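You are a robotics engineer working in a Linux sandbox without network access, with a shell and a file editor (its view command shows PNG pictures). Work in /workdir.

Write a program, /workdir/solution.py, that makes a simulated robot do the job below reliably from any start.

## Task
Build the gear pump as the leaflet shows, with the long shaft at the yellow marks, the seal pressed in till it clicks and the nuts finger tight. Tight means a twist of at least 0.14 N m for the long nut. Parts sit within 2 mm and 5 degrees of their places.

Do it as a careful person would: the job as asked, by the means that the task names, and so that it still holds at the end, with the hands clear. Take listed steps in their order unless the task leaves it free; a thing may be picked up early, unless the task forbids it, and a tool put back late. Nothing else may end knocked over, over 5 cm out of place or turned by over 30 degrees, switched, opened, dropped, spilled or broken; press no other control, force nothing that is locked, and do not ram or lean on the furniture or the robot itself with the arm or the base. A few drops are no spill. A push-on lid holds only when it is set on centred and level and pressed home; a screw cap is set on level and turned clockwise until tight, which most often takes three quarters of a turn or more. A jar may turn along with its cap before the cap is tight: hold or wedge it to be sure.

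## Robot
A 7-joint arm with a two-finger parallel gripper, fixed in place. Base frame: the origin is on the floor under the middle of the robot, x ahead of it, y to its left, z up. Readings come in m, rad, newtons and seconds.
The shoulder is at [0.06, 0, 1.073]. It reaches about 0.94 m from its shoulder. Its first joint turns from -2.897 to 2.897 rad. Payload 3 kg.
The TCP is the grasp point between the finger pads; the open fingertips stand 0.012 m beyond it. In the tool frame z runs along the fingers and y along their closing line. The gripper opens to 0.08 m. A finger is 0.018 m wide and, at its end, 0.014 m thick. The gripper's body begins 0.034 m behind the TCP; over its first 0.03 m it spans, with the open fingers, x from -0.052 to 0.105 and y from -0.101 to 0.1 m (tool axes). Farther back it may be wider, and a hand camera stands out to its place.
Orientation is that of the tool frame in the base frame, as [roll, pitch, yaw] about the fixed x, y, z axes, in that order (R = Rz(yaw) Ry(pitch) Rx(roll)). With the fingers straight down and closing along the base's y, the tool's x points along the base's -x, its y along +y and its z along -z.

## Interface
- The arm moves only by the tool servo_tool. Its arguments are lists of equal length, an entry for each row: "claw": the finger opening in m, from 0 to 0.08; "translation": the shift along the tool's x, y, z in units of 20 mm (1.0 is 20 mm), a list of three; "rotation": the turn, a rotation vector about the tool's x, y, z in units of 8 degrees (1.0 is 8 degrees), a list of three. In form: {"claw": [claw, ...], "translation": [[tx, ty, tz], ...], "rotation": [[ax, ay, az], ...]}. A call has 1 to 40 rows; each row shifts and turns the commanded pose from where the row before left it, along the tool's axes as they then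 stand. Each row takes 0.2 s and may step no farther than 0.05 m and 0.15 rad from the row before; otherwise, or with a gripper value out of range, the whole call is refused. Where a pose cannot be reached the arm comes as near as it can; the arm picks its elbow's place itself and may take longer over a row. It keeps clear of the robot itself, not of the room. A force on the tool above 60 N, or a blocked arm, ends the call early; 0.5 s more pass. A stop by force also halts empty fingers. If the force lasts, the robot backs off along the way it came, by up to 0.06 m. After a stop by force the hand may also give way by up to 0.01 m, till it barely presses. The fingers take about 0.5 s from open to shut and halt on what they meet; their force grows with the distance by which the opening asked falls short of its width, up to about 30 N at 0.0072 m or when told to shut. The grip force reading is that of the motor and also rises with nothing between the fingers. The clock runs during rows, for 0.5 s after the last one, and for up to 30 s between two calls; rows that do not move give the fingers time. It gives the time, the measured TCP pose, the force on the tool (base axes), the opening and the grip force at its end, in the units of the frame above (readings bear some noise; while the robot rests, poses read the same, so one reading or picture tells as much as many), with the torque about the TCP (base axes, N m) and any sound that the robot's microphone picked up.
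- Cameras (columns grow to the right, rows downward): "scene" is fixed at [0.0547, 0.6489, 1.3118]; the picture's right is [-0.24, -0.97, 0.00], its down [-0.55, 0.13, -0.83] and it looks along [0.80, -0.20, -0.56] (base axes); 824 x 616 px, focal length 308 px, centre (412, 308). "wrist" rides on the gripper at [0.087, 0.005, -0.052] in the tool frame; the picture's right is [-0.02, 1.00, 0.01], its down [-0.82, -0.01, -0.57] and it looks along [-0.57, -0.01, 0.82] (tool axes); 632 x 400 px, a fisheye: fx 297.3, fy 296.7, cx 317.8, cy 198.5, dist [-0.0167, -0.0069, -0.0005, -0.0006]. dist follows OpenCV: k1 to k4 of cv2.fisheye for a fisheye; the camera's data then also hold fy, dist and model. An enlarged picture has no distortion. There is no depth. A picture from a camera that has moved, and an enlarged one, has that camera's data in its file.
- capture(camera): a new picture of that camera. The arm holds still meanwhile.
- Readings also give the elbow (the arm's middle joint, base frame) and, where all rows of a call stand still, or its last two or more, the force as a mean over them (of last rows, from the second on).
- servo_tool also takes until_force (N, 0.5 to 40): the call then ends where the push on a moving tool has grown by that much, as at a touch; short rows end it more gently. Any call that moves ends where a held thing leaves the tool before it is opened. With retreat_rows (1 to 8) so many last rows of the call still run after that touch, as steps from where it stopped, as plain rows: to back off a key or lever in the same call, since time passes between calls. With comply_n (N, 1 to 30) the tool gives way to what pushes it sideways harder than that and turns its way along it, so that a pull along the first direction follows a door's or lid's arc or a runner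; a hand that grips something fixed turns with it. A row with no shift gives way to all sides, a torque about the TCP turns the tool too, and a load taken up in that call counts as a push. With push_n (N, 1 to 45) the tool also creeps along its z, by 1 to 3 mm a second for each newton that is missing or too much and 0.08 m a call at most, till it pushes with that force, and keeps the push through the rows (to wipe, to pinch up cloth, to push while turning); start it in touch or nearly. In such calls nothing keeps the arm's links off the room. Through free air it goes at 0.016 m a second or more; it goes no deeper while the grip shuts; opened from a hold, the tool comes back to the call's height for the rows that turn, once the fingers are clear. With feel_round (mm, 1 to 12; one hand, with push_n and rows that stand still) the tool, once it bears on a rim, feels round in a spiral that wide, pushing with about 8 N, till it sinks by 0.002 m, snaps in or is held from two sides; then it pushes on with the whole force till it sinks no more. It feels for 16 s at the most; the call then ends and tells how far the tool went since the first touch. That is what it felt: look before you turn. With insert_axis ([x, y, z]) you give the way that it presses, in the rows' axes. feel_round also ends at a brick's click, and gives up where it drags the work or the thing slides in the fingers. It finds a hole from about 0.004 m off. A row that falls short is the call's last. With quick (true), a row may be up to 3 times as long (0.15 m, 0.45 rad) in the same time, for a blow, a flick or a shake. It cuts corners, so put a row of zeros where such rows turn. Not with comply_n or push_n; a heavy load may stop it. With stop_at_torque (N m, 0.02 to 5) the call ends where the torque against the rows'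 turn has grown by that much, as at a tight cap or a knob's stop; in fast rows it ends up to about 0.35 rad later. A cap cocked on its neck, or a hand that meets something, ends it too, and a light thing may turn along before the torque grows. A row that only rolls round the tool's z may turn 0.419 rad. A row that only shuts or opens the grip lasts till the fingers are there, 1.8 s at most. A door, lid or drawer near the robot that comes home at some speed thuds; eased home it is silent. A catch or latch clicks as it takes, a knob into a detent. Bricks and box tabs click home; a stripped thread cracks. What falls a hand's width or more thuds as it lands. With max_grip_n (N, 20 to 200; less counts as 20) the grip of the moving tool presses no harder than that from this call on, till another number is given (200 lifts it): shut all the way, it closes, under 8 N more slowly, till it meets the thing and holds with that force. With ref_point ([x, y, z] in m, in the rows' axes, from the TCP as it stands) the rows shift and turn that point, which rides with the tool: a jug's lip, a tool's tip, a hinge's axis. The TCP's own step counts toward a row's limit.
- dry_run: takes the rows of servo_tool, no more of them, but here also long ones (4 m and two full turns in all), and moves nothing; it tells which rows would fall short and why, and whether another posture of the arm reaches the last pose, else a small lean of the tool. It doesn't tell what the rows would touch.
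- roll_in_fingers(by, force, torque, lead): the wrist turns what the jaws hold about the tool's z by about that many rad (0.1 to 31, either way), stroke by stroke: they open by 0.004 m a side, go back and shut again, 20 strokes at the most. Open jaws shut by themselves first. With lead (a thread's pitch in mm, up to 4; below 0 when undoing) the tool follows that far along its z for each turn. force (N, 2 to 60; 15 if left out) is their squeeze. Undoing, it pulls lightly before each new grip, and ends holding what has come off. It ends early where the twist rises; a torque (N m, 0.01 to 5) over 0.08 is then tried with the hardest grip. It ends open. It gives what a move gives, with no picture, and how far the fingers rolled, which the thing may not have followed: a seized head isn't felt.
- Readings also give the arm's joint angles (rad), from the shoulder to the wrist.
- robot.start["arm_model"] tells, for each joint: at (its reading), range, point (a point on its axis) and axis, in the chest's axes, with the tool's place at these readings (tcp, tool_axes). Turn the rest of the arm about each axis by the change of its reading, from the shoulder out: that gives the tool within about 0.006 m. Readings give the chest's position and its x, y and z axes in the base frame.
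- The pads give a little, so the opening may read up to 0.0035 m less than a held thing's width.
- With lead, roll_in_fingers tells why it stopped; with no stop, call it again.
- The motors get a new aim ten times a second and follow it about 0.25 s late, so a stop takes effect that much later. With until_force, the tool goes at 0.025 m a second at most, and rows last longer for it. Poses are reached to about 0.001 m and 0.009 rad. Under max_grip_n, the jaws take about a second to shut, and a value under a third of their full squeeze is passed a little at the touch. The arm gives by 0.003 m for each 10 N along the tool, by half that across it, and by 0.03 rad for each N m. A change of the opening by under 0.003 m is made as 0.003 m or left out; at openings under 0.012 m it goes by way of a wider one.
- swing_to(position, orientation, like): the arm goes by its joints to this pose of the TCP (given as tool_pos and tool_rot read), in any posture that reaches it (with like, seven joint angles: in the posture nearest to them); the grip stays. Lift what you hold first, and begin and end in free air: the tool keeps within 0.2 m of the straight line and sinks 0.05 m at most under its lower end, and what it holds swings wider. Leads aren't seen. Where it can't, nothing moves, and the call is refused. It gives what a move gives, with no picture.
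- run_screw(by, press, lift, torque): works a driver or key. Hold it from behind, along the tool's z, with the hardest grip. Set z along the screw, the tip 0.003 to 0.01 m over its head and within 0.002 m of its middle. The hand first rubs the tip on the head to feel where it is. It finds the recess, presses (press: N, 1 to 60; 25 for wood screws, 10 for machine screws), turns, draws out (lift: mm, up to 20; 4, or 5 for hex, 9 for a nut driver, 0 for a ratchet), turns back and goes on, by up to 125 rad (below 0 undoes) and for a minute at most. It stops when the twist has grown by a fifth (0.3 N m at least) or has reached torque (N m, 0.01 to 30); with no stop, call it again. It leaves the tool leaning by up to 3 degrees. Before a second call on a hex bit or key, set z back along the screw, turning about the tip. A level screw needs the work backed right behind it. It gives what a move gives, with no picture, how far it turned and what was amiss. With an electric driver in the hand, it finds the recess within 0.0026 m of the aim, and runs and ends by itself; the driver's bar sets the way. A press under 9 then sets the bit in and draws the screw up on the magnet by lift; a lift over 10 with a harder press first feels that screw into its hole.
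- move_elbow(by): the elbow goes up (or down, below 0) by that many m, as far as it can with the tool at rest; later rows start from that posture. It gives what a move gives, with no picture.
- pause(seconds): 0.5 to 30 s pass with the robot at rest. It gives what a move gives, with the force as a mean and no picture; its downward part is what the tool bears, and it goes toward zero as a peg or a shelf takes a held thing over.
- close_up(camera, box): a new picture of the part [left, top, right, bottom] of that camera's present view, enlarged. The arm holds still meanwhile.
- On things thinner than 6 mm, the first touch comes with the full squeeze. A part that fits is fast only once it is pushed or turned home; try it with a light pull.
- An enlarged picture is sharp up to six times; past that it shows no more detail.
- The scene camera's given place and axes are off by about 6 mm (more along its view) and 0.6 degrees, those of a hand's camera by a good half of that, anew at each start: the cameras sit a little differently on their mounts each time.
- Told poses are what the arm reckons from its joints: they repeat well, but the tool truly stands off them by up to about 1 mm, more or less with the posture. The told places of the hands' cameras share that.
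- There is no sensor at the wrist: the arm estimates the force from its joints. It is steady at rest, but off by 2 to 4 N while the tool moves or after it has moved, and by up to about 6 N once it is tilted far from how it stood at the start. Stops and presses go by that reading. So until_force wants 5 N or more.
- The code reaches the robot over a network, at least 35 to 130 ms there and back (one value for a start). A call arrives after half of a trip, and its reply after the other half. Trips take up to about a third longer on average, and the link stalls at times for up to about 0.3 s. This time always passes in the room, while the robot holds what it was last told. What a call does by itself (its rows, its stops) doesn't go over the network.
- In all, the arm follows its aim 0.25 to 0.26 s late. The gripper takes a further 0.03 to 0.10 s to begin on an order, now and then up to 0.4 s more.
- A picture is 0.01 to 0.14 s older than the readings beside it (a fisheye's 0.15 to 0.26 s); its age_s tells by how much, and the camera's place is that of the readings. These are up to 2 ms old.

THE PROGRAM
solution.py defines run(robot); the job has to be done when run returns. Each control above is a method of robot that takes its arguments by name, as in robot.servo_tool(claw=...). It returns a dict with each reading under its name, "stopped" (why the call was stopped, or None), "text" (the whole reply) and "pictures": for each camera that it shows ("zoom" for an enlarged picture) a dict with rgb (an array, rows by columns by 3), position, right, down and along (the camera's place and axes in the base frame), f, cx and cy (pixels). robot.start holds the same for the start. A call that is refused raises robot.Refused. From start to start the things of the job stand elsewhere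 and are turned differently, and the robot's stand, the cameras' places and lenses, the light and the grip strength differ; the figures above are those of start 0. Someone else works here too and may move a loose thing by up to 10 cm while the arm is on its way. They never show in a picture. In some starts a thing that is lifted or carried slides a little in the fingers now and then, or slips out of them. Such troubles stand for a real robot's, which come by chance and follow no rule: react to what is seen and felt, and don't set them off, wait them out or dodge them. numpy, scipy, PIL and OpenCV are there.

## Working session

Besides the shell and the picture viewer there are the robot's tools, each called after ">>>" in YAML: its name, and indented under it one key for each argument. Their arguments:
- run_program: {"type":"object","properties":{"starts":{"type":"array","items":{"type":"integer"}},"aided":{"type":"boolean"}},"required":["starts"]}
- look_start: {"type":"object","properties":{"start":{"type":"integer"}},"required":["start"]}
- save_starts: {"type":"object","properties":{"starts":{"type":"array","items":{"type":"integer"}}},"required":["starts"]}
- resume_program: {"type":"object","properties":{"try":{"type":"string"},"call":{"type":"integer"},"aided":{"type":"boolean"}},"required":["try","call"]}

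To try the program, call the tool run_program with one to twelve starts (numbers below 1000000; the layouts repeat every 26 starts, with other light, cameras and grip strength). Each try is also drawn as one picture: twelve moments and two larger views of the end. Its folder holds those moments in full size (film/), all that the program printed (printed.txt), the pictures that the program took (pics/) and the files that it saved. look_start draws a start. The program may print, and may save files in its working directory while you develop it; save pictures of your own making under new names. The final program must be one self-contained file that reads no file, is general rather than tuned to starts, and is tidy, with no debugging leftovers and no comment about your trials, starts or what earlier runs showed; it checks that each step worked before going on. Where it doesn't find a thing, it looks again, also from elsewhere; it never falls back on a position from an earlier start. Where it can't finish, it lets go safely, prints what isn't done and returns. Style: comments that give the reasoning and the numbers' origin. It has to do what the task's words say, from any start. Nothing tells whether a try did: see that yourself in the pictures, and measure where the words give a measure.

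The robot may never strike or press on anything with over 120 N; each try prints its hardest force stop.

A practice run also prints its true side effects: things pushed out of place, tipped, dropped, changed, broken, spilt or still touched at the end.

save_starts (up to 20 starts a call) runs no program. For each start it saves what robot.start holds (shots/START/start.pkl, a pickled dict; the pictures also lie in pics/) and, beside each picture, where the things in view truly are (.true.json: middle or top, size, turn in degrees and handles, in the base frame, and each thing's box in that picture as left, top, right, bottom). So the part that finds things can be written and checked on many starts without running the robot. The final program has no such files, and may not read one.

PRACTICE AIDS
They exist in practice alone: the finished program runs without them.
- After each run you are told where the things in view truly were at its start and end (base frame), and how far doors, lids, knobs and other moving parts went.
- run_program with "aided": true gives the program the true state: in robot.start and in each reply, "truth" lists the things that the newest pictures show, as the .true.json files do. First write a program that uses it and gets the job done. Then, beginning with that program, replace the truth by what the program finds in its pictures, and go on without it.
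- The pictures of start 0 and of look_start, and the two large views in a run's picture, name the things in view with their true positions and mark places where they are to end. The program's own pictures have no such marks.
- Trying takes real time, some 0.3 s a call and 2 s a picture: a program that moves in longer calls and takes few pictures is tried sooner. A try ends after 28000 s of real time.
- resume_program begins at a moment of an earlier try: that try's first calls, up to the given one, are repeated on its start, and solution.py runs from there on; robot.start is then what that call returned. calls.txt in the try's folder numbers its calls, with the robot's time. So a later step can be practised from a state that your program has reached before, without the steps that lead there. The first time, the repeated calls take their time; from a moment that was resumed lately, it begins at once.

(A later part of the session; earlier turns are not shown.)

```bash
cd /workdir; cat src/70_scout.py
```

```text
# ------------------------------------------------------------------ getting about and looking


class Scout:
    """Carries the hand through free air, and keeps the bench's model true with the hand's camera."""

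    def __init__(self, arm):
        self.arm, self.bench = arm, None
        self.held = None  # the part in the fingers, with its pose in the tool's frame

    def check(self, stopped=None):
        if self.held and self.arm.width < self.held.kind.grip / 2:
            part, self.held = self.held, None
            raise Lost(f"the {part.kind.name} slipped out of the fingers")
        if stopped:
            raise Setback(f"a move through free air ended early ({stopped})")

    def load(self):
        """The points of the hand and of what it holds, in the tool's frame."""
        points = hand_points(self.arm.width)
        return np.r_[points, self.held.corners()] if self.held else points

    def raised(self, pose, level):
        """The pose with all of the hand above that level, and its joint angles or None."""
        for _ in range(2):
            pose, joints = self.arm.stretched(pose + Z * max(0, level - (pose @ self.load())[:, 2].min()))
        return pose, joints

    def rise(self, way):
        """Straight up, slowly at first, so that a part leaves its hole or the fingers a part without a jerk."""
        heights = [height for height in np.cumsum([2, 4, 7, 10] + [20] * 20) if height < way] + [way]
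        self.check(self.arm.follow([self.arm.aim + Z * height for height in heights]))

    def travel(self, goal):
        """Up, and across to the goal or to above it."""
        arm, relief = self.arm, self.bench.relief()
        for room in (14, 28, 45, 75, 120):
            (start, _), (end, last) = (self.raised(pose, relief.prisms[:, 6].max() + room) for pose in (arm.aim, goal))
            if last is None:
                continue
            if start.p[2] > arm.aim.p[2] + 1:
                self.check(arm.move(start, step=25))
            path = np.linspace(arm.joints, last, 25)[1:]
            if all(relief.depth(arm.kinematics(joints)[0] @ self.load(), 8) < -9 for joints in path):
                return self.check(arm.swing(end, last))
        raise Setback("there is no clear way for the hand")

    def lower(self, goal):
        """Down among the parts; it ends at a light touch, in case something has been put there."""
        self.check(self.arm.move(goal, step=5, rest=2, until_force=10))

    def approach(self, goal, opening=None):
        arm = self.arm
        if norm((goal.p - arm.aim.p)[:2]) > 8 or norm(rotvec(goal.R @ arm.aim.R.T)) > 0.15:
            self.travel(goal)
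        if opening is not None and opening != arm.claw:
            arm.jaws(opening)
        self.lower(goal)

    def look(self, point, radius, bystanders=()):
        view = self.arm.zoom(point, radius)
        view.blockers += self.bench.blockers(view.pose.p, bystanders)
        return view

    def look_at(self, part):
        others = [other for other in self.bench.loose if other is not part]
        return self.look(part.pose.p, max(25, 0.7 * part.kind.size.max()), others)

    def perch(self, eye):
        """Puts the camera at eye, or nearer the robot, looking down with the open fingers 30 degrees off."""
        arm, ahead = self.arm, self.bench.board.R[:, 1]
        for back, turn in itertools.product((0, 40, 80, 120), (0, -0.15, -0.3, -0.45, -0.6, -0.9, 0.5)):
            R = down(heading(ahead) + turn, 0.42)
            pose = Pose(eye - ahead * back - R @ arm.mount.p, R)
            if arm.posture(pose) is not None:
                self.travel(pose)
                return arm.jaws(0 if self.held else 80)
        raise Setback("the camera cannot be brought there")

    def find_jig(self):
        """Looks out and down from shoulder height, first the way the hand stands, then to either side."""
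        arm, scale = self.arm, 0.96  # the middle of the kits' sizes
        ahead = heading(arm.pose.p - arm.shoulder)
        arm.move(arm.aim + Z * max(0, arm.shoulder[2] - arm.aim.p[2]), claw=80)
        for reach, turn in itertools.product((480, 560), (0, 0.6, -0.6, 1.2, -1.2)):
            pose = Pose(arm.shoulder, rot(Z * (ahead + turn))) @ Pose((reach, 0, 50), down(np.pi, 0.15))
            joints = arm.posture(pose)
            if joints is None or arm.swing(pose, joints):
                continue
            arm.rest()
            rgb, tried = arm.robot.capture(camera="wrist")["pictures"]["wrist"]["rgb"], []
            for patch in yellow_patches(rgb, 12):
                if len(tried) < 6 and all(norm(patch.mean(0) - pixel) > 25 for pixel in tried):
                    tried.append(patch.mean(0))
                    view = arm.zoom(arm.camera.p + 450 * arm.sight(tried[-1]), 140)
                    for guess in jig_guesses(view, scale):
                        jig, quality = fit([view], guess, scaled(jig_outline(), scale), (4, 4, 8, 15, 15, 30), 2000)
                        # A drawing of the jig has no studs that stand up, and matches far less well.
                        if quality > 0.55 and norm(jig.p - arm.shoulder) < 1000:
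                            return jig, scale
        raise Trouble("the jig with its yellow marks was not found")

    def calibrate(self):
        """Finds the jig, the kit's scale and the camera's true place from views all round the jig."""
        arm, outline, shots = self.arm, jig_outline(), []
        rough, scale = self.find_jig()
        jig, state, anchors = rough, np.r_[np.zeros(12), 100 * scale], outline[::9, :3]

        def errors(x):
            points = rough.nudged(x) @ (anchors * x[12] / 100)
            for view, _ in shots:
                view.pose = view.told.nudged(x[6:12])
            misses = [(view.project(points) - pixels).ravel() * 200 / view.f for view, pixels in shots]
            return np.concatenate(misses + [x[6:12] * 0.05, [(x[12] - 96) * 0.05]])  # weak priors for the first views

        side, back = np.pi / 2, 2.9
        for yaw, pitch, distance in ((0, 0, 330), (0, 0, 220), (0, -0.3, 260), (-side, 0, 330), (-side, 0, 220),
                                     (-side, 0.4, 220), (side, 0, 330), (side, 0.4, 220), (side, 0, 220),
                                     (back, 0.6, 280), (back, 0.6, 200)):
            pose = arm.facing(jig.p, down(heading(-jig.R[:, 1]) + yaw, pitch), distance)
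            if arm.posture(pose) is None:
                continue
            self.bench = Bench(jig, scale)
            self.travel(pose)
            arm.rest()
            view = arm.zoom(jig.p + Z * 10, 90)
            guesses = [jig, *itertools.islice(jig_guesses(view, scale), 2)]
            seen, quality = max((fit([view], guess, scaled(outline, scale), (3, 3, 3, 12, 12, 20)) for guess in guesses),
                                key=lambda result: result[1])
            if quality > 0.5:
                shots.append((view, view.project(seen @ (anchors * scale))))
                solution = least_squares(errors, state, loss="cauchy" if len(shots) > 7 else "linear", f_scale=0.15)
                state = solution.x
                jig, arm.correction, scale = rough.nudged(state), state[6:12], state[12] / 100
        if len(shots) < 5 or solution.fun.std() > 1:
            raise Trouble("the views of the jig do not agree")
        self.bench = Bench(Pose(jig.p, aligning(jig.axis, Z) @ jig.R), scale)  # the table is level

    def survey(self, shift):
        """Pictures of strips across the board, each from above it and from the next strip toward the middle."""
        bench, views = self.bench, []
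        stands = {u: (u, u - 190 * np.sign(u - 1)) for u in (-380, -190, 0, 190, 380)}
        for stand in stands:
            self.perch(bench.on_board(stand, shift - 95, MAT + 400))
            views += [self.look(bench.on_board(u, v), 120 * bench.scale) for u in stands if stand in stands[u] for v in (-205, 10)]
        return views

    def inspect(self, part):
        """A doubtful sighting, fitted again from half as far."""
        views = []
        for side in (-45, 45):
            self.perch(part.pose.p + self.bench.board.R @ (side, -45, 215))
            views.append(self.look_at(part))
        return part.recognised(views, 2.5, 200)

    def identify(self, views, kinds, lying):
        """Adds the missing parts of these kinds that are seen for sure; returns the doubtful sightings."""
        bench, doubts, known = self.bench, [], -1
        while known < len(bench.loose):  # once a part has been named, it no longer crowds out those of other kinds
            known = len(bench.loose)
            parts = [part for kind in kinds for part in bench.candidates(views, kind, lying)]
            for part in sorted(parts, key=lambda part: -part.match):
                like = [other for other in doubts if other.kind is part.kind]
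                if part.match > GOOD_MATCH and bench.wants(part) and len(like) < 4 and not any(map(part.overlaps, like)):
                    seen = part if part.match > SURE_MATCH + 0.1 * lying else self.inspect(part)
                    seen.match -= 0.07 * (lying and part.kind.name == "dowel")  # any straight edge matches half of it
                    (bench.loose if seen.match > CLOSE_MATCH and bench.vacant(seen) else doubts).append(seen)
        return doubts

    def take_stock(self, shift=0):
        """Forgets the parts that are no longer where they were, and looks for all that are missing."""
        bench, views = self.bench, self.survey(shift)
        for part in list(bench.loose):
            if part.shown(views) and part.refitted(part.shown(views), 1).match < GOOD_MATCH:
                bench.loose.remove(part)
        # Slabs come first, since their holes pass for small parts; a part is upright unless none is found so.
        slabs, small = ([kind for kind in bench.kinds.values() if kind.slab == slab] for slab in (True, False))
        doubts = self.identify(views, slabs, False) + self.identify(views, small, False)
        doubts += self.identify(views, [kind for kind in small if kind.name != "washer"], True)
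        # The kit is complete, so a part that is still missing is most likely the best of the doubtful sightings.
        for part in sorted(doubts, key=lambda part: -part.match):
            if part.match > GOOD_MATCH + 0.05 and bench.wants(part):
                bench.loose.append(part)

    def spot_jig(self, radius):
        """Whether the jig can be made out from where the hand stands; its pose is then brought up to date."""
        bench, view = self.bench, self.look(self.bench.jig.p, radius)
        if self.held:
            pose = self.arm.pose @ self.held.pose
            view.blockers += [Box(pose @ Pose(Z * z), size / 2 + 1) for z, size in self.held.kind.solids]
        outline, best = scaled(np.r_[jig_outline(), jig_silhouette()], bench.scale), CLOSE_MATCH
        for guess, shift in itertools.chain([(bench.jig, 1), (bench.jig, 5)], ((guess, 5) for guess in jig_guesses(view, bench.scale))):
            level = Pose(np.r_[guess.p[:2], bench.board.p[2]], guess.R)
            pose, quality = fit([view], level, outline, (shift, shift, 0.3, 0.01, 0.01, 10 * shift))
            if quality > best:
                best = quality
                bench.move_jig(pose)
            if best > SURE_MATCH:
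                break
        return best > CLOSE_MATCH

    def find_jig_again(self):
        """The jig is not fixed, and a part that goes in a little askew slides it along the mat."""
        stands = [(0, -70, 250), (-90, -110, 330), (90, -110, 330)]
        radius = 95
        while not self.spot_jig(radius):
            if not stands:
                raise Setback("the jig is not where it was")
            self.perch(self.bench.jig @ stands.pop(0))
            radius += 40
```

```bash
cd /workdir; cat src/50_bench.py src/60_plan.py
```

```text
# ------------------------------------------------------------------ what is on the bench

# The board with what is built onto it, in the frame of a jig that stands in its place there. A prism is:
# u, v, its turn, its two half sides, the radius by which it is grown all round, and the height of its top.
MAT_PRISM = (0, -96, 0, 398, 159, 0, MAT)
FIXTURES = ([(251.5, 7, 0, 104, 13, 0, -21)]  # the rack
            + [(u + side, 12, 0, 3.5, 18, 0, -34) for u in (-175, -315) for side in (-24, 24)]  # rails under the plates
            + [(u, -184, 0, 0, 0, 7, -34) for u in (-329, -277, -226, -174)])  # pegs under the washers
JIG_PRISMS = [(0, 0, 0, 80, 60, 0, -24.5), (0, 0, 0, 52, 29, 0, 0)] + [(*at, 0, 0, 0, 4, STUD_TOP) for at in STUDS]
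LEAFLET = 87  # the leaflet's foot is at least this far behind the jig's middle
GOOD_MATCH = 0.33  # bare ground gives less than this, a part that is half hidden more
SURE_MATCH = 0.6  # print and parts of another kind give less than this
CLOSE_MATCH = 0.47  # and less than this from close by
FAINT_MATCH = 0.22  # a dark part between the dark pads still gives more than this


@dataclass(eq=False)
class Part:
    kind: Kind
    pose: Pose
    match: float = 1.0

    def corners(self):
        """Points on the rims of its bulk, and all over a slab's faces."""
        rim = grid(span(-1, 1, 0.4), (-1, 0, 1), (0,)) if self.kind.slab else spokes(12)
        return self.pose @ np.vstack([(rim + Z * end) * size / 2 + Z * z for z, size in self.kind.solids for end in (1, -1)])

    def prisms(self):
        R = self.pose.R
        for z, size in self.kind.solids:
            x, y, middle = self.pose @ (Z * z)
            if self.kind.slab:
                yaw = heading(R[:, 0])
                half = abs(rot(-Z * yaw) @ R) @ size / 2
                yield x, y, yaw, half[0], half[1], 0, middle + half[2]
            else:
                r, half, upright, level = size[0] / 2, size[2] / 2, abs(R[2, 2]), norm(R[:2, 2])
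                yield x, y, heading(R[:, 2]), half * level, r - r * upright, r * upright, middle + half * upright + r * level

    def shown(self, views):
        """From each of up to three standpoints, the view that shows most of it; none unless there are two."""
        best = {}
        within = [view for view in views if view.inside(view.project(self.pose.p), 15)]
        for view, _, _, share in sorted(visible(within, self.pose, self.kind.sketch), key=lambda seen: -seen[3]):
            if share > 0.3:
                best.setdefault(next((eye for eye in best if norm(eye - view.pose.p) < 20), tuple(view.pose.p)), view)
        return list(best.values())[:3] if len(best) > 1 else []

    def refitted(self, views, shift, spin=60, tilt=0):
        """The part as the views show it, within about shift mm, and spin and tilt mrad, of its pose."""
        kind, shift = self.kind, np.broadcast_to(shift, 3)
        seen = Part(kind, *fit(views, self.pose, kind.outline, np.r_[shift, 1, 1, spin if kind.period else 1]))
        if tilt:
            # A thin part's tilt toward the camera is hard to see, so it is believed only if it fits clearly better.
            tilted = Part(kind, *fit(views, self.pose, kind.outline, np.r_[shift, tilt, tilt, spin if kind.period else 1]))
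            seen = seen.or_else(tilted, views, 0.06 if kind.size[0] < 25 else 0)
        return seen

    def or_else(self, other, views, lead):
        """The other fit if it is better by that lead, and not merely by turning faint edges out of sight."""
        mine, its = (1 + sum(len(seen[1]) for seen in visible(views, part.pose, part.kind.outline)) for part in (self, other))
        return other if other.match * min(1, 1.05 * its / mine) > self.match + lead else self

    def recognised(self, views, shift, spin):
        """The same for a loose part, which also has to have the right colour in at least half of the views."""
        seen = self.refitted(views, shift, spin, self.kind.wobble)
        seen.match *= 2 * sum(right_colour(view, seen.kind, seen.pose) for view in views) >= len(views)
        return seen

    def ends(self):
        """Its pose with each end that may be taken for the top; a round part's y axis is made level."""
        for pose in (self.pose, self.pose.turned(X * np.pi))[:1 + self.kind.two_way]:
            if pose.axis[2] > -0.4:
                yield pose if self.kind.slab or self.kind.name == "nut" else pose.turned(Z * heading(pose.R[2] + 0.03 * pose.R[0]))

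    def overlaps(self, other):
        """Whether two sightings cannot both be true."""
        small, large = sorted((self, other), key=lambda part: part.kind.size[0])
        return (abs(large.pose.inv() @ small.pose.p) < large.kind.size / 2 + small.kind.size[1] / 3 + Z * 20).all()


class Relief:
    """The top surface of everything on the table, as upright prisms."""

    def __init__(self, prisms, leaflet, table):
        self.prisms, self.leaflet, self.table = np.array(prisms), leaflet, table

    def level_with(self, foot):
        """A part that was seen from close by tells the height of its support better than the distant jig does."""
        self.prisms[abs(self.prisms[:, 6] - foot) < 3, 6] = foot
        self.table = foot if abs(self.table - foot) < 3 else self.table

    def gaps(self, points, prisms):
        x, y, yaw, half_x, half_y, radius, _ = prisms.T
        dx, dy = points[:, :1] - x, points[:, 1:2] - y
        along, across = dx * np.cos(yaw) + dy * np.sin(yaw), dy * np.cos(yaw) - dx * np.sin(yaw)
        return np.hypot((abs(along) - half_x).clip(0), (abs(across) - half_y).clip(0)) - radius

    def tops(self, point, margin):
        return self.prisms[self.gaps(point[None], self.prisms)[0] < margin, 6]

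    def depth(self, points, margin):
        """How far the points must rise to clear all that stands within margin of them; below 0 they are clear."""
        near = self.gaps(points.mean(0)[None], self.prisms)[0] < norm(np.ptp(points[:, :2], axis=0)) + margin
        prisms = self.prisms[near]
        tops = np.where(self.gaps(points, prisms) <= margin, prisms[:, 6], self.table).max(1, initial=self.table)
        # The leaflet is a card 250 mm high that leans back by 29 degrees.
        leaflet = ((self.leaflet.inv() @ points)[:, 1] / 0.55).clip(0, 260)
        return (np.maximum(tops, self.table + leaflet) - points[:, 2]).max()


class Bench:
    """Where the jig, the board and the parts are."""

    def __init__(self, jig, scale):
        self.jig, self.board, self.scale = jig, jig, scale
        self.kinds = {kind.name: kind.at_scale(scale) for kind in KINDS}
        self.loose, self.fitted = [], []
        self.cramped = 0  # 1 to 3 while a part is taken that cannot be had with the usual margins

    def on_board(self, u, v, z=MAT):
        return self.board @ (np.array([u, v, z]) * self.scale)

    def on_jig(self, place, z):
        return self.jig @ Pose(np.r_[place, z] * self.scale)

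    def placed(self, frame, prisms):
        for u, v, yaw, *sizes, top in prisms:
            x, y, z = frame @ (np.array([u, v, top]) * self.scale)
            yield (x, y, yaw + heading(frame.R[:, 0]), *np.array(sizes) * self.scale, z)

    def relief(self, without=None):
        prisms = [*self.placed(self.board, [MAT_PRISM] + FIXTURES), *self.placed(self.jig, JIG_PRISMS)]
        prisms += [prism for part in self.loose + self.fitted if part is not without for prism in part.prisms()]
        relief = Relief(prisms, self.board @ Pose(Y * (LEAFLET + 25 * self.cramped)), self.on_board(0, 0, TABLE)[2])
        if without:
            relief.level_with(without.corners()[:, 2].min())
        return relief

    def stack(self):
        """The height of the pump's top face over the rear cover's."""
        return sum(part.kind.height for part in self.fitted if part.kind.slab)

    def blockers(self, eye, bystanders=()):
        """The pump, its foot, the rack and all pins, a little shrunk so that what lies on them still shows."""
        s = self.scale
        pins = [(self.on_jig(place, STUD_TOP / 2).p, np.array([8, 8, STUD_TOP]) * s) for place in STUDS]
        pins += [(part.pose.p, part.kind.solids[0][1]) for part in self.fitted if not part.kind.slab]
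        pins += [(part.pose @ (Z * z), size) for part in bystanders for z, size in part.kind.solids
                 if not part.kind.slab and abs(part.pose.axis[2]) > 0.9]
        return [box(self.jig, np.array([-51, -28, -25]) * s, (51 * s, 28 * s, self.stack() - 2.5)),
                box(self.jig, np.array([-79, -59, -42]) * s, np.array([79, 59, -27.5]) * s),
                box(self.board, np.array([149, -5, -45]) * s, np.array([354, 19, -22]) * s),
                *(Box(Pose(p, rot(Z * heading(eye - p))), size * (0.35, 0.44, 0.47)) for p, size in pins)]

    def move_jig(self, pose):
        for part in self.fitted:
            part.pose = pose @ self.jig.inv() @ part.pose
        self.jig = pose

    def missing(self, kind):
        needed = sum(step.name == kind.name for step in STEPS)
        return needed - sum(part.kind is kind for part in self.loose + self.fitted)

    def candidates(self, views, kind, lying):
        """Fits of the likeliest sightings, till enough of them are sure."""
        if self.missing(kind) <= 0:
            return []
        mat, relief = self.on_board(0, 0)[2], self.relief()
        z = mat + kind.size[1 if lying else 2] / 2
        seen = [(score, pose, view) for view in views for score, pose in sightings(view, kind, kind.orientations(lying), z)]
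        rough, parts = [], []
        for _, pose, view in sorted(seen, key=lambda sighting: -sighting[0])[:120]:
            # The table, the mat and the pegs are 8 mm apart in height, and a part that fell may lie on the jig's foot
            # or the rack. The other views tell which it is.
            tops = relief.tops(pose.p, 12) - mat
            for level in z + np.r_[np.array([-8, 0, 8]) * self.scale, tops[(tops > 10) & (tops < 25)]]:
                part = Part(kind, Pose(view.on_level(view.project(pose.p[None]), level)[0], pose.R))
                if self.vacant(part):
                    rough.append(replace(part, match=match(part.shown(views), part.pose, kind.sketch, kind.blur)))
        for guess in sorted(rough, key=lambda part: -part.match):
            sure = [part for part in parts if part.match > SURE_MATCH]
            if len(parts) > (30 if len(sure) < self.missing(kind) else 2 * len(sure) + 2):
                break
            if not any(guess.overlaps(part) for part in sure):
                parts.append(guess.recognised(guess.shown(views), 1.5 * kind.blur, 80))
        return parts

    def vacant(self, part):
        """Whether a loose part can lie there: not on the pump, in the leaflet, in a fixture or in another part."""
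        u, v, _ = self.jig.inv() @ part.pose.p / self.scale
        if abs(u) < 52 and abs(v) < 29 or v > 110 or (self.relief().tops(part.pose.p, 1) > part.pose.p[2] + 2).any():
            return False
        if abs(u) < 62 and abs(v + 238) < 7 and abs(part.pose.axis[2]) < 0.8:  # the board's label looks like a row of lying nuts
            return False
        return not any(part.overlaps(other) for other in self.loose)

    def wants(self, part):
        return self.missing(part.kind) > 0 and self.vacant(part)


# ------------------------------------------------------------------ planning

RELEASE = 7  # how much wider than a part the fingers open to let it go, in mm


@dataclass
class Grasp:
    tool: Pose
    opening: float
    held: Part  # with its pose in the tool's frame


def covered(held):
    """How much of a held part's height lies on both pads, which are 18 mm square."""
    kind, shares = held.kind, []
    for side in (0.5, -0.5):
        foot = (held.pose.inv() @ (0, side * kind.grip, 8)) * (1, 1, 0) * kind.slab
        x, _, z = (held.pose @ (foot + np.linspace(-0.5, 0.5, 100)[:, None] * Z * kind.height)).T
        shares.append(np.mean((abs(x) < 9) & (abs(z - 3) < 9)))
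    return min(shares) * kind.height


class Planner:
    """Chooses poses for the hand. It always comes from above, so a pose that clears the relief can be reached."""

    def __init__(self, arm, bench):
        self.arm, self.bench = arm, bench

    def shortfall(self, relief, tool, openings, margin):
        """How much higher than the pose the hand has to stay; it is placed to about 0.7 mm."""
        return max(0.0, relief.depth(tool @ hand_points(*openings), margin) + 0.7)

    def reachable(self, relief, tool):
        joints = self.arm.posture(tool)
        return (joints is not None and relief.depth(self.arm.forearm(joints), 10) < -5
                and self.arm.posture(tool + Z * 35) is not None)

    def effort(self, tool):
        """Small for an upright hand that need not turn far from how it stands."""
        return angle(tool.axis, -Z) + 0.1 * angle(tool.R[:, 1], self.arm.aim.R[:, 1])

    def hidden(self, relief, tool, part):
        """Whether a stud or the rack stands between the part and the camera while the hand hovers over this pose."""
        sight = np.linspace(part.pose.p + Z * part.kind.height / 2, tool @ self.arm.mount.p + Z * part.kind.hover, 30)
        return not part.kind.slab and relief.depth(sight[4:], 5) > 0

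    def spins(self, kind):
        """The turns about its axis with which a part may go onto the jig."""
        if not kind.period:
            return span(0, 2 * np.pi, np.pi / 12)[1:]
        first = 0
        if kind.name == "idler gear":  # a gap has to face the drive gear's tooth, and the two turn against each other
            drive = next(part for part in self.bench.fitted if part.kind.name == "drive gear")
            first = kind.period / 2 - heading((self.bench.jig.inv() @ drive.pose).R[:, 0])
        return first + np.arange(0, 2 * np.pi - 0.01, kind.period)

    def seating(self, held, step):
        """The pose in which a held part goes home, and from how high it must slide there by itself; or None."""
        return self.seat_with(held, step, 1) or self.seat_with(held, step, 0)

    def seat_with(self, held, step, spare):
        """The same with so many mm to spare, as a part never sits in the fingers quite as planned."""
        kind, relief, options = held.kind, self.bench.relief(), []
        if angle(held.pose.axis, -Z) > kind.lean + 0.07 or norm(np.cross(held.pose.p - Z * 5, held.pose.axis)) > 8:
            return None
        for spin in self.spins(kind):
            seat = self.bench.on_jig(step.place, step.home).turned(Z * spin)
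            tool = seat @ held.pose.inv()
            drop = self.shortfall(relief, tool, (kind.grip, kind.grip + RELEASE), 0.6 + min(spare, 1))
            if drop < kind.drop + 1 - spare:
                options.append((0.2 * drop + self.effort(tool) + 2 * self.hidden(relief, tool, Part(kind, seat)), seat, drop, tool))
        options.sort(key=lambda option: option[0])
        return next(((seat, drop) for _, seat, drop, tool in options if self.reachable(relief, tool)), None)

    def holds(self, part, fitting):
        """Costs and poses of the hand on the part, with the part's pose; for fitting, only those that are square enough."""
        kind, fine = part.kind, np.pi / (36 if self.bench.cramped else 12)
        leans = [lean for lean in np.arange(-14, 15) * 0.15 if not fitting or abs(lean) <= kind.lean]
        spins = np.arange(0, 2 * np.pi - 0.01, np.pi if kind.slab else np.pi / 3 if kind.name == "nut" else fine)
        # A part that lies close to something is taken off its middle.
        shifts = (0, -5, 5) if fitting or not kind.slab else (0, -30, 30)
        rolls = np.array([0, -1, 1]) * (0.04 if fitting else 0.1) if kind.slab else (0,)
        for pose in part.ends():
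            corners = np.pi / 6 * (kind.name == "nut" and pose.axis[2] < 0.7)  # a lying nut has no upright flats
            for spin, lean, shift, roll in itertools.product(spins + corners, leans, shifts, rolls):
                R = rot(X * roll) @ down(spin, lean)
                touch = rot(Z * spin) @ (shift, 0, (kind.height - kind.bite) / 2)
                tool = pose @ Pose(touch - R[:, 2] * (12 - kind.bite / 2), R)
                if tool.axis[2] < -0.6 and abs(tool.R[2, 1]) < (0.4 if kind.period else 0.15):
                    # A lean below 0 lowers the camera till it sees a pin side-on and cannot tell its tilt.
                    side_on = 2.5 * max(-lean, 0) * (kind.height > 30)
                    yield self.effort(tool) + 2 * abs(roll) + 0.5 * bool(shift) + side_on, tool, pose

    def grips(self, part, fitting, origin=None):
        """The holds that are clear of all else, the roomiest first; origin is the part before a planned move."""
        kind, relief = part.kind, self.bench.relief(without=origin or part)
        holds = sorted(self.holds(part, fitting), key=lambda hold: hold[0] + self.hidden(relief, hold[1], part))
        offered, full = set(), min(kind.bite, kind.height)
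        tiers = [(16, 5, 0.7 * full), (12, 2, 0.7 * full), (7, 1, min(2.5, 0.6 * full)), (5, 0.7, min(2.5, 0.6 * full))]
        for room, margin, least in tiers[:3 + (self.bench.cramped > 1)]:
            for _, tool, pose in holds:
                tool = tool + Z * self.shortfall(relief, tool, (kind.grip, kind.grip + room), margin)
                held = Part(kind, tool.inv() @ pose)
                seat = tuple(np.r_[held.pose.p, held.pose.axis * 20, held.pose.R[:, 0] * 4 * bool(kind.period)].round())
                if seat not in offered and covered(held) >= least and self.reachable(relief, tool):
                    offered.add(seat)
                    yield Grasp(tool, kind.grip + room, held)

    def direct_grasp(self, part, step, origin=None):
        return next((grasp for spare in (3, 2, 1) for grasp in self.grips(part, True, origin)
                     if self.seat_with(grasp.held, step, spare)), None)

    def grasp(self, part, step):
        """One from which the part can be fitted, or else stood somewhere for a second grip; or None."""
        others = itertools.islice(self.grips(part, False), 60)
        return self.direct_grasp(part, step) or next((grasp for grasp in others if self.berth(grasp.held, step, part)), None)

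    def berth(self, held, step, origin=None):
        """A pose on a free patch of the mat where the held part can be stood and then gripped squarely."""
        bench, kind, relief = self.bench, held.kind, self.bench.relief(without=origin)
        spots = [bench.on_board(u, v) for u, v in grid(span(-300, 300, 30), span(-210, -100, 20))]
        others = relief.prisms[1:]
        spots.sort(key=lambda spot: max(0, norm(spot - self.arm.shoulder) - 730) - relief.gaps(spot[None], others).min())
        # A squat part rights itself from a slant of 0.3 rad, which spares the hand that much of its pitch.
        squat = kind.height < kind.size[0]
        slants, drop = (0, 0.3, -0.3) if squat and not kind.slab else (0,), 9 if kind.height < kind.size[0] / 3 else 1
        for slant, spot in itertools.product(slants, spots[:12:3]):
            tools = []
            for yaw in span(0, 2 * np.pi, np.pi / 6)[1:]:
                tool = Pose(R=rot(Z * yaw) @ held.pose.R.T).turned(Y * slant)
                foot = np.r_[(tool @ held.pose.p)[:2], (tool @ held.corners())[:, 2].min()]
                tools.append(tool + (spot - foot))
            for tool in sorted(tools, key=self.effort):
                pose = tool @ held.pose
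                if (relief.depth(tool @ held.corners(), 12) < 1.5 and self.shortfall(relief, tool, (kind.grip + RELEASE,), 4) < drop
                        and self.reachable(relief, tool)):
                    standing = Pose(spot + Z * kind.height / 2, aligning(pose.axis, Z) @ pose.R)
                    if self.direct_grasp(Part(kind, standing), step, origin):
                        return pose
        return None

    def low_road(self, held, step):
        """Poses, 20 mm apart and no higher than need be, that take the held part to a free spot in front of the jig."""
        arm, bench, relief = self.arm, self.bench, self.bench.relief()
        # A stud is come at from its own side, so that the part is over the pump for as short a way as can be.
        spots = [bench.on_jig((2 * step.place[0] + aside, -95), MAT).p for aside in (0, -30, 30, -60, 60, -90, 90)]
        spot = max(spots, key=lambda spot: min(30, relief.gaps(spot[None], relief.prisms[1:]).min()))
        start, load = arm.aim, np.r_[hand_points(arm.width), held.corners()]
        way = (spot - start @ held.pose.p) * (1, 1, 0)
        poses = [Pose(p, rot(Z * (heading(p - arm.shoulder) - heading(start.p - arm.shoulder))) @ start.R)
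                 for p in start.p + span(0, norm(way), 20)[:, None] * unit(way)]
        needs, order = np.array([relief.depth(pose @ load, 22) + 8 for pose in poses]).clip(0), np.arange(len(poses))
        ramped = (pose + Z * (needs - 25 * abs(order - i)).max() for i, pose in enumerate(poses))
        return list(itertools.takewhile(lambda pose: self.reachable(relief, pose), ramped))[:40]

    def clear(self, tool, opening, without=None):
        relief = self.bench.relief(without)
        return self.shortfall(relief, tool, (opening,), 1) == 0 and self.reachable(relief, tool)

    def haul(self, part, step):
        """For a slab beyond reach: where the shut fingertips come down behind it, where they end, and its pose then."""
        kind, mat = part.kind, self.bench.on_board(0, 0)[2]
        outward = unit(part.pose.R[:, 1] * (1, 1, 0)) * np.sign(part.pose.R[:, 1] @ (part.pose.p - self.arm.shoulder))

        def behind(pose, gap, lean):
            brim = pose.p + outward * (kind.grip / 2 + gap) + Z * kind.height / 2
            tip = brim + (outward * np.tan(lean) - Z) * min(5, brim[2] - mat - 1.3)
            return Pose(tip, down(heading(outward), lean)) @ Pose((9, 0, -12))

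        # A plate either stays level on its rails, which reach 18 mm from its middle, or comes right off them.
        ends = part.pose + outward * -11, part.pose + (outward * -56 + Z * (mat + kind.height / 2 - part.pose.p[2]))
        for end, lean in itertools.product(ends, (0.3, 0.45, 0.6, 0.7, 0.8)):
            first, last = behind(part.pose, 5, lean), behind(end, 0, lean)
            if self.clear(first, 0) and self.clear(last, 0, part) and self.direct_grasp(Part(kind, end), step, part):
                return first, last, end
        return None

    def pinch(self, part):
        """A pose of the hand on a standing pin, with the fingers closing across their present line; or None."""
        tools = (tool for _, tool, _ in sorted(self.holds(part, True), key=lambda hold: hold[0]))
        return next((tool for tool in tools if abs(tool.R[:, 1] @ self.arm.aim.R[:, 1]) < 0.3 and self.clear(tool, 20)), None)

    def tamping(self, kind, step):
        """The pose and the opening with which the fingertips rest on a part that is home, or None."""
        bench, relief = self.bench, self.bench.relief()
        # They straddle what stands out of it: the shaft, the stud or the dowels.
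        opening = (53 if kind.slab else {"seal": 12, "washer": 8}.get(kind.name, 0)) * bench.scale
        opening += 2 * (0 < opening < 20)
        top = bench.on_jig(step.place, step.home) + Z * kind.height / 2
        tools = [top @ Pose(down(yaw, pitch) @ (9 * np.sign(pitch), 0, -12), down(yaw, pitch))
                 for yaw in span(0, 2 * np.pi, np.pi if kind.slab else np.pi / 6)[1:] for pitch in (0, -0.3)]
        return next(((tool, opening) for tool in sorted(tools, key=self.effort)
                     if self.shortfall(relief, tool, (opening,), 0.5) < 2 and self.reachable(relief, tool)), None)
```

```bash
cd /workdir; cat src/80_job.py
```

```text
# ------------------------------------------------------------------ the job

PITCH = 1.25  # of the studs' M8 thread
FLAT = np.pi / 3
JAMMED = 0.4  # N m; in a long, fast stroke the arm's estimate of a twist wanders by up to 0.3
PRESS_FITS = ("dowel", "seal")


class Fitter(Scout):
    """Builds the pump."""

    @property
    def planner(self):
        return Planner(self.arm, self.bench)

    def choose(self, step):
        """The loose part that is easiest to take for this step."""
        bench = self.bench
        parts = sorted((part for part in bench.loose if part.kind.name == step.name),
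                       key=lambda part: norm(part.pose.p - self.arm.shoulder))
        if not parts:
            raise Lost(f"no {step.name} is to be seen")
        for bench.cramped in range(4):
            for way, part in itertools.product((self.planner.direct_grasp, self.draw_near, self.planner.grasp), parts):
                if way(part, step):
                    return part
        raise Setback(f"the fingers find no room at the {step.name}")

    def draw_near(self, part, step):
        """Pulls a slab toward the robot if that brings it within reach of an upright hand."""
        plan = part.kind.slab and self.planner.haul(part, step)
        if plan:
            first, last, end = plan
            self.approach(first, 0)
            self.check(self.arm.move(last, step=3, until_force=10))
            part.pose = end
            self.arm.move(last + unit(first.p - last.p) * 4)
            self.rise(25)
        return bool(plan)

    def pick(self, part, step):
        arm, kind, grasp, from_above = self.arm, part.kind, None, None
        for looks in range(5):
            grasp = self.planner.grasp(part, step) or grasp
            if not grasp:
                raise Setback(f"the fingers find no room at the {kind.name}")
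            across = grasp.tool.R[:, 1]
            hover = grasp.tool + unit(Z - across * across[2]) * kind.hover
            if looks and norm(hover.p - arm.aim.p) < 4 and norm(rotvec(hover.R @ arm.aim.R.T)) < 0.15 or looks == 4:
                break
            self.approach(hover, grasp.opening)
            seen = part.recognised([self.look_at(part)], 1.5, 60)
            if seen.match < GOOD_MATCH:  # it may only be hidden from here
                seen = from_above = from_above or self.inspect(part)
            if seen.match < (CLOSE_MATCH if seen is from_above else GOOD_MATCH):
                self.bench.loose.remove(part)
                raise Lost(f"the {kind.name} is not where it was")
            # A grasp that only just had room is kept if the part is within the hand's own accuracy of where it was planned.
            shift, part.pose = seen.pose.p - part.pose.p, seen.pose
            grasp = replace(grasp, tool=grasp.tool + shift) if norm(shift) < 1.5 else None
        arm.claw = grasp.opening
        self.lower(grasp.tool)
        arm.jaws(0)
        self.bench.loose.remove(part)
        # The pads give by up to 3.5 mm, and a nut that is taken by its corners is 2 mm wider.
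        if not -3.5 < arm.width - kind.grip < 2.5:
            width = arm.width
            arm.jaws(grasp.opening)
            raise Lost(f"the fingers closed to {width:.0f} mm, which is not the {kind.name}'s width")
        self.held = grasp.held
        self.rise(32)
        arm.rest()
        self.study_grip()

    def study_grip(self):
        """Measures how the part sits in the fingers: it moves as they shut, and it may slide later."""
        self.check()
        view = self.look_at(Part(self.held.kind, self.arm.pose @ self.held.pose))
        expected = Part(self.held.kind, self.arm.pose @ self.held.pose)
        spin = 50 if expected.kind.slab else 250  # a shaft rolls into the pads' grooves
        seen = expected.refitted([view], 1, spin, 25)
        if seen.match < SURE_MATCH:
            # A part slides downward. A fit that has it sideways off the pads has most likely mistaken its distance.
            slid, pads = expected.refitted([view], 3.5, spin, 150), self.arm.pose @ (Z * 4)
            sideways = norm((slid.pose @ (expected.pose.inv() @ pads) - pads)[:2])
            seen = seen.or_else(slid, [view], 0.06 + 0.025 * sideways)
        if seen.match > FAINT_MATCH:
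            self.held.pose = self.arm.pose.inv() @ seen.pose
        return seen.match > FAINT_MATCH

    def let_go(self):
        kind, self.held = self.held.kind, None
        self.arm.jaws(kind.grip + RELEASE)
        self.rise(kind.hover)

    def set_down(self, step):
        """Stands the held part on a free patch of the mat."""
        arm, kind = self.arm, self.held.kind
        pose = self.planner.berth(self.held, step)
        if not pose:
            raise Trouble(f"there is no place to set the {kind.name} down")
        self.approach(pose @ self.held.pose.inv() + Z * 20)
        self.study_grip()
        tool = pose @ self.held.pose.inv()
        drop = self.planner.shortfall(self.bench.relief(), tool, (kind.grip + RELEASE,), 1)
        self.approach(tool + Z * (drop + 3))
        arm.press(tool + Z * (drop or -2), 6, step=1.5)
        self.bench.loose.append(Part(kind, Pose(pose.p, aligning(pose.axis, Z) @ pose.R)))
        self.let_go()

    def ferry(self, step):
        """Takes the held part to the jig slowly and low, so that it does not bounce far if it slips."""
        road = self.planner.low_road(self.held, step)
        if len(road) > 1:
            if road[0].p[2] > self.arm.aim.p[2] + 1:
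                self.check(self.arm.move(road[0]))
            self.check(self.arm.follow(road[1:]))

    def seating(self, step):
        seating = self.planner.seating(self.held, step)
        if not seating:
            raise Setback(f"the {step.name} has turned in the fingers")
        return seating

    def offer(self, step, attempt):
        """Brings the held part over its place and slides it on as far as the fingers can follow."""
        arm, kind = self.arm, self.held.kind
        lead_in = (step.entry - step.home) * self.bench.scale
        seat, drop = self.seating(step)
        # A slab has to be well up for the camera to see the studs under it.
        self.approach(seat @ self.held.pose.inv() + Z * (lead_in + (35 if kind.slab else 15)))
        self.find_jig_again()
        if not self.study_grip():
            raise Setback(f"the {kind.name} cannot be made out in the fingers")
        seat, drop = self.seating(step)
        # Later attempts feel round the place, by about the chamfers' width.
        seat = seat.turned(Z * 0.06 * np.sin(2 * attempt) * ("gear" in kind.name)) + rot(Z * 2.4 * attempt) @ X * 0.7 * bool(attempt)
        home = seat @ self.held.pose.inv()
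        self.approach(home + Z * (lead_in + 3))
        # A dowel is only started, as it slides in the fingers beyond 25 N; a nut stays on the thread's end.
        goal, limit, slack = {"dowel": (lead_in - 6, 20, 2.8 + 0.3 * min(attempt, 4)), "nut": (lead_in - 1.5, 6, 3)}.get(kind.name, (1, 14, 2))
        goal = max(goal, drop)
        first = goal if goal > lead_in - 8 else lead_in - 5
        left = arm.press(home + Z * first, limit)
        if left < 1.5 and first > goal:
            left = arm.press(home + Z * goal, limit, step=7)
        self.check()
        if left > slack:
            self.rise(home.p[2] + lead_in + 10 - arm.aim.p[2])
            raise Setback(f"the {kind.name} caught on something {left:.0f} mm early")
        return seat

    def find_in_place(self, kind, pose):
        """The pose of a part that should be at this one, or has stuck on the way down to it."""
        on_jig = self.bench.jig.inv() @ pose
        for side in (0, -60, 60):
            if side:
                self.perch(pose.p + self.bench.jig.R @ (side, -60, 170))
                self.find_jig_again()
                pose = self.bench.jig @ on_jig
            self.arm.rest()
            view = self.look_at(Part(kind, pose))
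            seen = Part(kind, pose).refitted([view], (0.5, 0.5, 1), 100)
            for lift in sorted(span(-3, 24, 0.75), key=lambda lift: -match([view], pose + Z * lift, kind.outline, 0.4))[:6]:
                if seen.match < SURE_MATCH:
                    seen = seen.or_else(Part(kind, pose + Z * lift).refitted([view], (0.5, 0.5, 1), 300, 30), [view], 0.03)
            if seen.match > GOOD_MATCH and norm((seen.pose.p - pose.p)[:2]) < 3:
                return Pose(seen.pose.p, aligning(seen.pose.axis, Z) @ seen.pose.R)
        raise Lost(f"the {kind.name} is not to be seen in its place")

    def tamp(self, kind, step, height):
        """Presses on a part that stands that high with the fingertips; returns how high they feel it then."""
        arm, plan = self.arm, self.planner.tamping(kind, step)
        if not plan:
            raise Trouble(f"the fingers cannot get at the {kind.name} to press it home")
        tool, opening = plan
        self.approach(tool + Z * (height + 12), opening)
        self.lower(tool + Z * (height + 2))
        # A press fit takes 42 N at most, and the force reading is off by up to 6 N.
        beyond = 2.5 if kind.name == "seal" else 0  # there it is the click that ends the push
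        height = arm.press(tool + Z * -beyond, 52 if kind.name in PRESS_FITS else 20, step=5) - beyond
        self.rise(12)
        return height

    def true_up(self, part):
        """Pinches a cocked dowel upright over its hole, first along one line and then across it."""
        for _ in range(2):
            tool = self.planner.pinch(part)
            if tool:
                self.approach(tool, 20)
                self.arm.jaws(0)
                self.arm.jaws(20)
                self.rise(part.kind.hover)

    def drive_home(self, kind, step, seat):
        """Lets go of the part and makes sure that it is home; returns its pose."""
        if self.held:
            self.let_go()
        pose = self.find_in_place(kind, seat)
        height = pose.p[2] - seat.p[2]
        home = height < 1.2 and kind.name not in PRESS_FITS
        for attempt in range(3):
            if not home:
                if attempt and kind.name == "dowel":
                    self.true_up(Part(kind, seat + Z * height))
                height = self.tamp(kind, step, max(height, 0))
                home = height < 1.5 and (kind.name != "seal" or bool(self.arm.sounds))
        if not home:
            raise Trouble(f"the {kind.name} does not go home; it is {height:.1f} mm above its place")
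        return Pose(seat.p, pose.R)

    def start_thread(self):
        """A first quarter turn about the nut's own axis, which is not quite the hand's; returns the nut's pose."""
        arm, grip = self.arm, self.held.pose
        nut, turn = arm.aim @ grip, min(np.pi / 2, arm.limits[6, 1] - 0.05 - arm.joints[6])
        arm.follow([nut.turned(Z * -a) @ grip.inv() for a in span(0, max(turn, 0.01), 0.14)[1:]], stop_at_torque=JAMMED)
        self.check()
        kind, self.held = self.held.kind, None
        arm.jaws(kind.size[0] + 3.5)  # clear of its corners, and no wider, to be clear of the next nut
        return arm.pose @ grip

    def wind_up(self, turn, opening, **options):
        """Turns the open hand back by whole flats and shuts it on the nut; returns how much of the turn it can make."""
        arm = self.arm
        low, high = arm.limits[6] + (0.12, -0.15)
        back = min((arm.joints[6] - low) // FLAT, np.ceil((arm.joints[6] + turn - high) / FLAT)).clip(0) * FLAT
        stroke = min(turn, high - arm.joints[6] + back)
        rolls = [arm.aim.turned(Z * -a) for a in span(0, back, 0.41)]
        ready = rolls[-1] + Z * -PITCH * stroke / (2 * np.pi)
        self.check(arm.follow(rolls + [ready] * 2, [opening] * (len(rolls) + 1) + [0], **options))
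        return stroke

    def run_down(self, turn):
        """Turns the nut between the open fingers clockwise, in strokes as long as the wrist allows."""
        arm, opening = self.arm, self.arm.claw
        while turn > 0.2:
            stroke = self.wind_up(turn, opening)
            if arm.follow([arm.aim.turned(Z * a) for a in span(0, stroke, 0.41)[1:]], stop_at_torque=JAMMED):
                break
            turn -= stroke
        arm.jaws(opening)

    def tighten(self):
        """Turns the nut on by thirds of a flat; returns whether it has stopped and begun to prise the fingers apart.

        The arm's estimate of a twist is too rough to show 0.14 N m. But a flat is 7 mm wide, so it takes 0.2 N m to
        force even the weakest grip, of 30 N, open. The grip is capped, which keeps the twist under about 0.45 N m.
        """
        arm, opening, tight = self.arm, self.arm.claw, False
        stroke = self.wind_up(4 * FLAT, opening, max_grip_n=35)
        narrowest = arm.width
        while stroke > FLAT / 4 and not tight:
            self.check(arm.follow([arm.aim.turned(Z * FLAT / 3)]))
            stroke, narrowest = stroke - FLAT / 3, min(narrowest, arm.width)
            tight = arm.width > narrowest + 0.55  # on a nut that turns freely the opening wanders by 0.3 mm
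        arm.jaws(opening, max_grip_n=200)
        return tight

    def screw_on(self, kind, step, pose):
        """Runs the nut down till a third of a turn is left, then tightens it; returns its pose."""
        arm, bench = self.arm, self.bench
        pose, tight = self.start_thread() if self.held else pose, False
        for _ in range(12):
            pose = self.find_in_place(kind, pose)
            if not self.spot_jig(95):  # little of the jig shows from here, but the nut moves with it
                bench.move_jig(bench.jig + (pose.p - bench.on_jig(step.place, 0).p) * (0.6, 0.6, 0))
            seat = bench.on_jig(step.place, step.home)
            height = pose.p[2] - seat.p[2]
            if tight and height < 1:
                self.rise(kind.bite + 8)
                return pose
            # The nearest pair of flats that the wrist can turn to; a turn to the left lowers its joint's angle.
            yaw = heading(arm.aim.R[:, 0])
            turns = wrap(heading(pose.R[:, 0]) - yaw, FLAT) + np.array([0, FLAT, -FLAT])
            yaw += next(turn for turn in turns if arm.limits[6, 0] + 0.05 < arm.joints[6] - turn < arm.limits[6, 1] - 0.05)
            tool = Pose(seat.p + Z * (height + kind.height / 2 + 12.5 - kind.bite), down(yaw))
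            if norm(tool.p - arm.aim.p) > 8:
                self.approach(tool, kind.size[0] + 3.5)
            self.check(arm.move(tool, rest=1))
            grip, tight = tool.inv() @ pose, False
            if height > 0.8:
                self.run_down((height - 0.4) * (0.9 if height > 3 else 1) * 2 * np.pi / PITCH)
            else:
                tight = self.tighten()
            if "crack" in arm.sounds:
                raise Trouble("a thread has been stripped")
            pose = arm.pose @ grip
        raise Trouble("a nut does not get tight")

    def fetch(self, step):
        """Ends with a part for this step held so that it can be fitted."""
        for _ in range(4):
            if not self.held:
                self.pick(self.choose(step), step)
            if self.planner.seating(self.held, step):
                return
            self.set_down(step)
        raise Trouble(f"the {step.name} cannot be gripped squarely")

    def fit_part(self, step, seat=None):
        """Does one step, whatever goes wrong on the way; seat is the part's pose if it is on the pump already."""
        kind, offers = self.bench.kinds[step.name], 0
        for attempt in range(12):
            try:
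                if attempt and not self.held and not seat:
                    self.take_stock(shift=-40 * (attempt % 3))  # from other standpoints each time
                if self.held and not seat and offers == 5:  # it may sit askew in the fingers in a way that does not show
                    self.set_down(step)
                    offers = 0
                if not seat:
                    self.fetch(step)
                    offers += 1
                    if offers == 1:
                        self.ferry(step)
                    seat = self.offer(step, offers - 1)
                pose = (self.screw_on if kind.name == "nut" else self.drive_home)(kind, step, seat)
                return self.bench.fitted.append(Part(kind, pose))
            except Setback as setback:
                print(f"{kind.name}: {setback}; trying again")
                if isinstance(setback, Lost):
                    seat, offers = None, 0
        raise Trouble(f"the {kind.name} could not be fitted")

    def go_round(self):
        """Tries the first three nuts once more, since one may slacken as the next draws the stack together."""
        for step, nut in list(zip(STEPS, self.bench.fitted))[-4:-1]:
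            self.bench.fitted.remove(nut)
            self.fit_part(step, nut.pose)

    def withdraw(self):
        """Sets down what is still held, and takes the hand up and away from the work."""
        if self.held:
            self.set_down(STEPS[len(self.bench.fitted)])
        if self.bench:
            self.perch(self.bench.on_board(0, -130, MAT + 380))


def run(robot):
    fitter = Fitter(Arm(robot, robot.start))
    try:
        fitter.calibrate()
        fitter.take_stock()
        for step in STEPS:
            fitter.fit_part(step)
        fitter.go_round()
        print("The pump is built.")
    except (Trouble, robot.Refused) as trouble:
        left = STEPS[len(fitter.bench.fitted) if fitter.bench else 0:]
        print(f"Not finished: {trouble}. Still to be fitted: {', '.join(step.name for step in left)}.")
    try:
        fitter.withdraw()
    except (Trouble, robot.Refused) as trouble:
        print(f"The hand could not be taken clear: {trouble}.")
```

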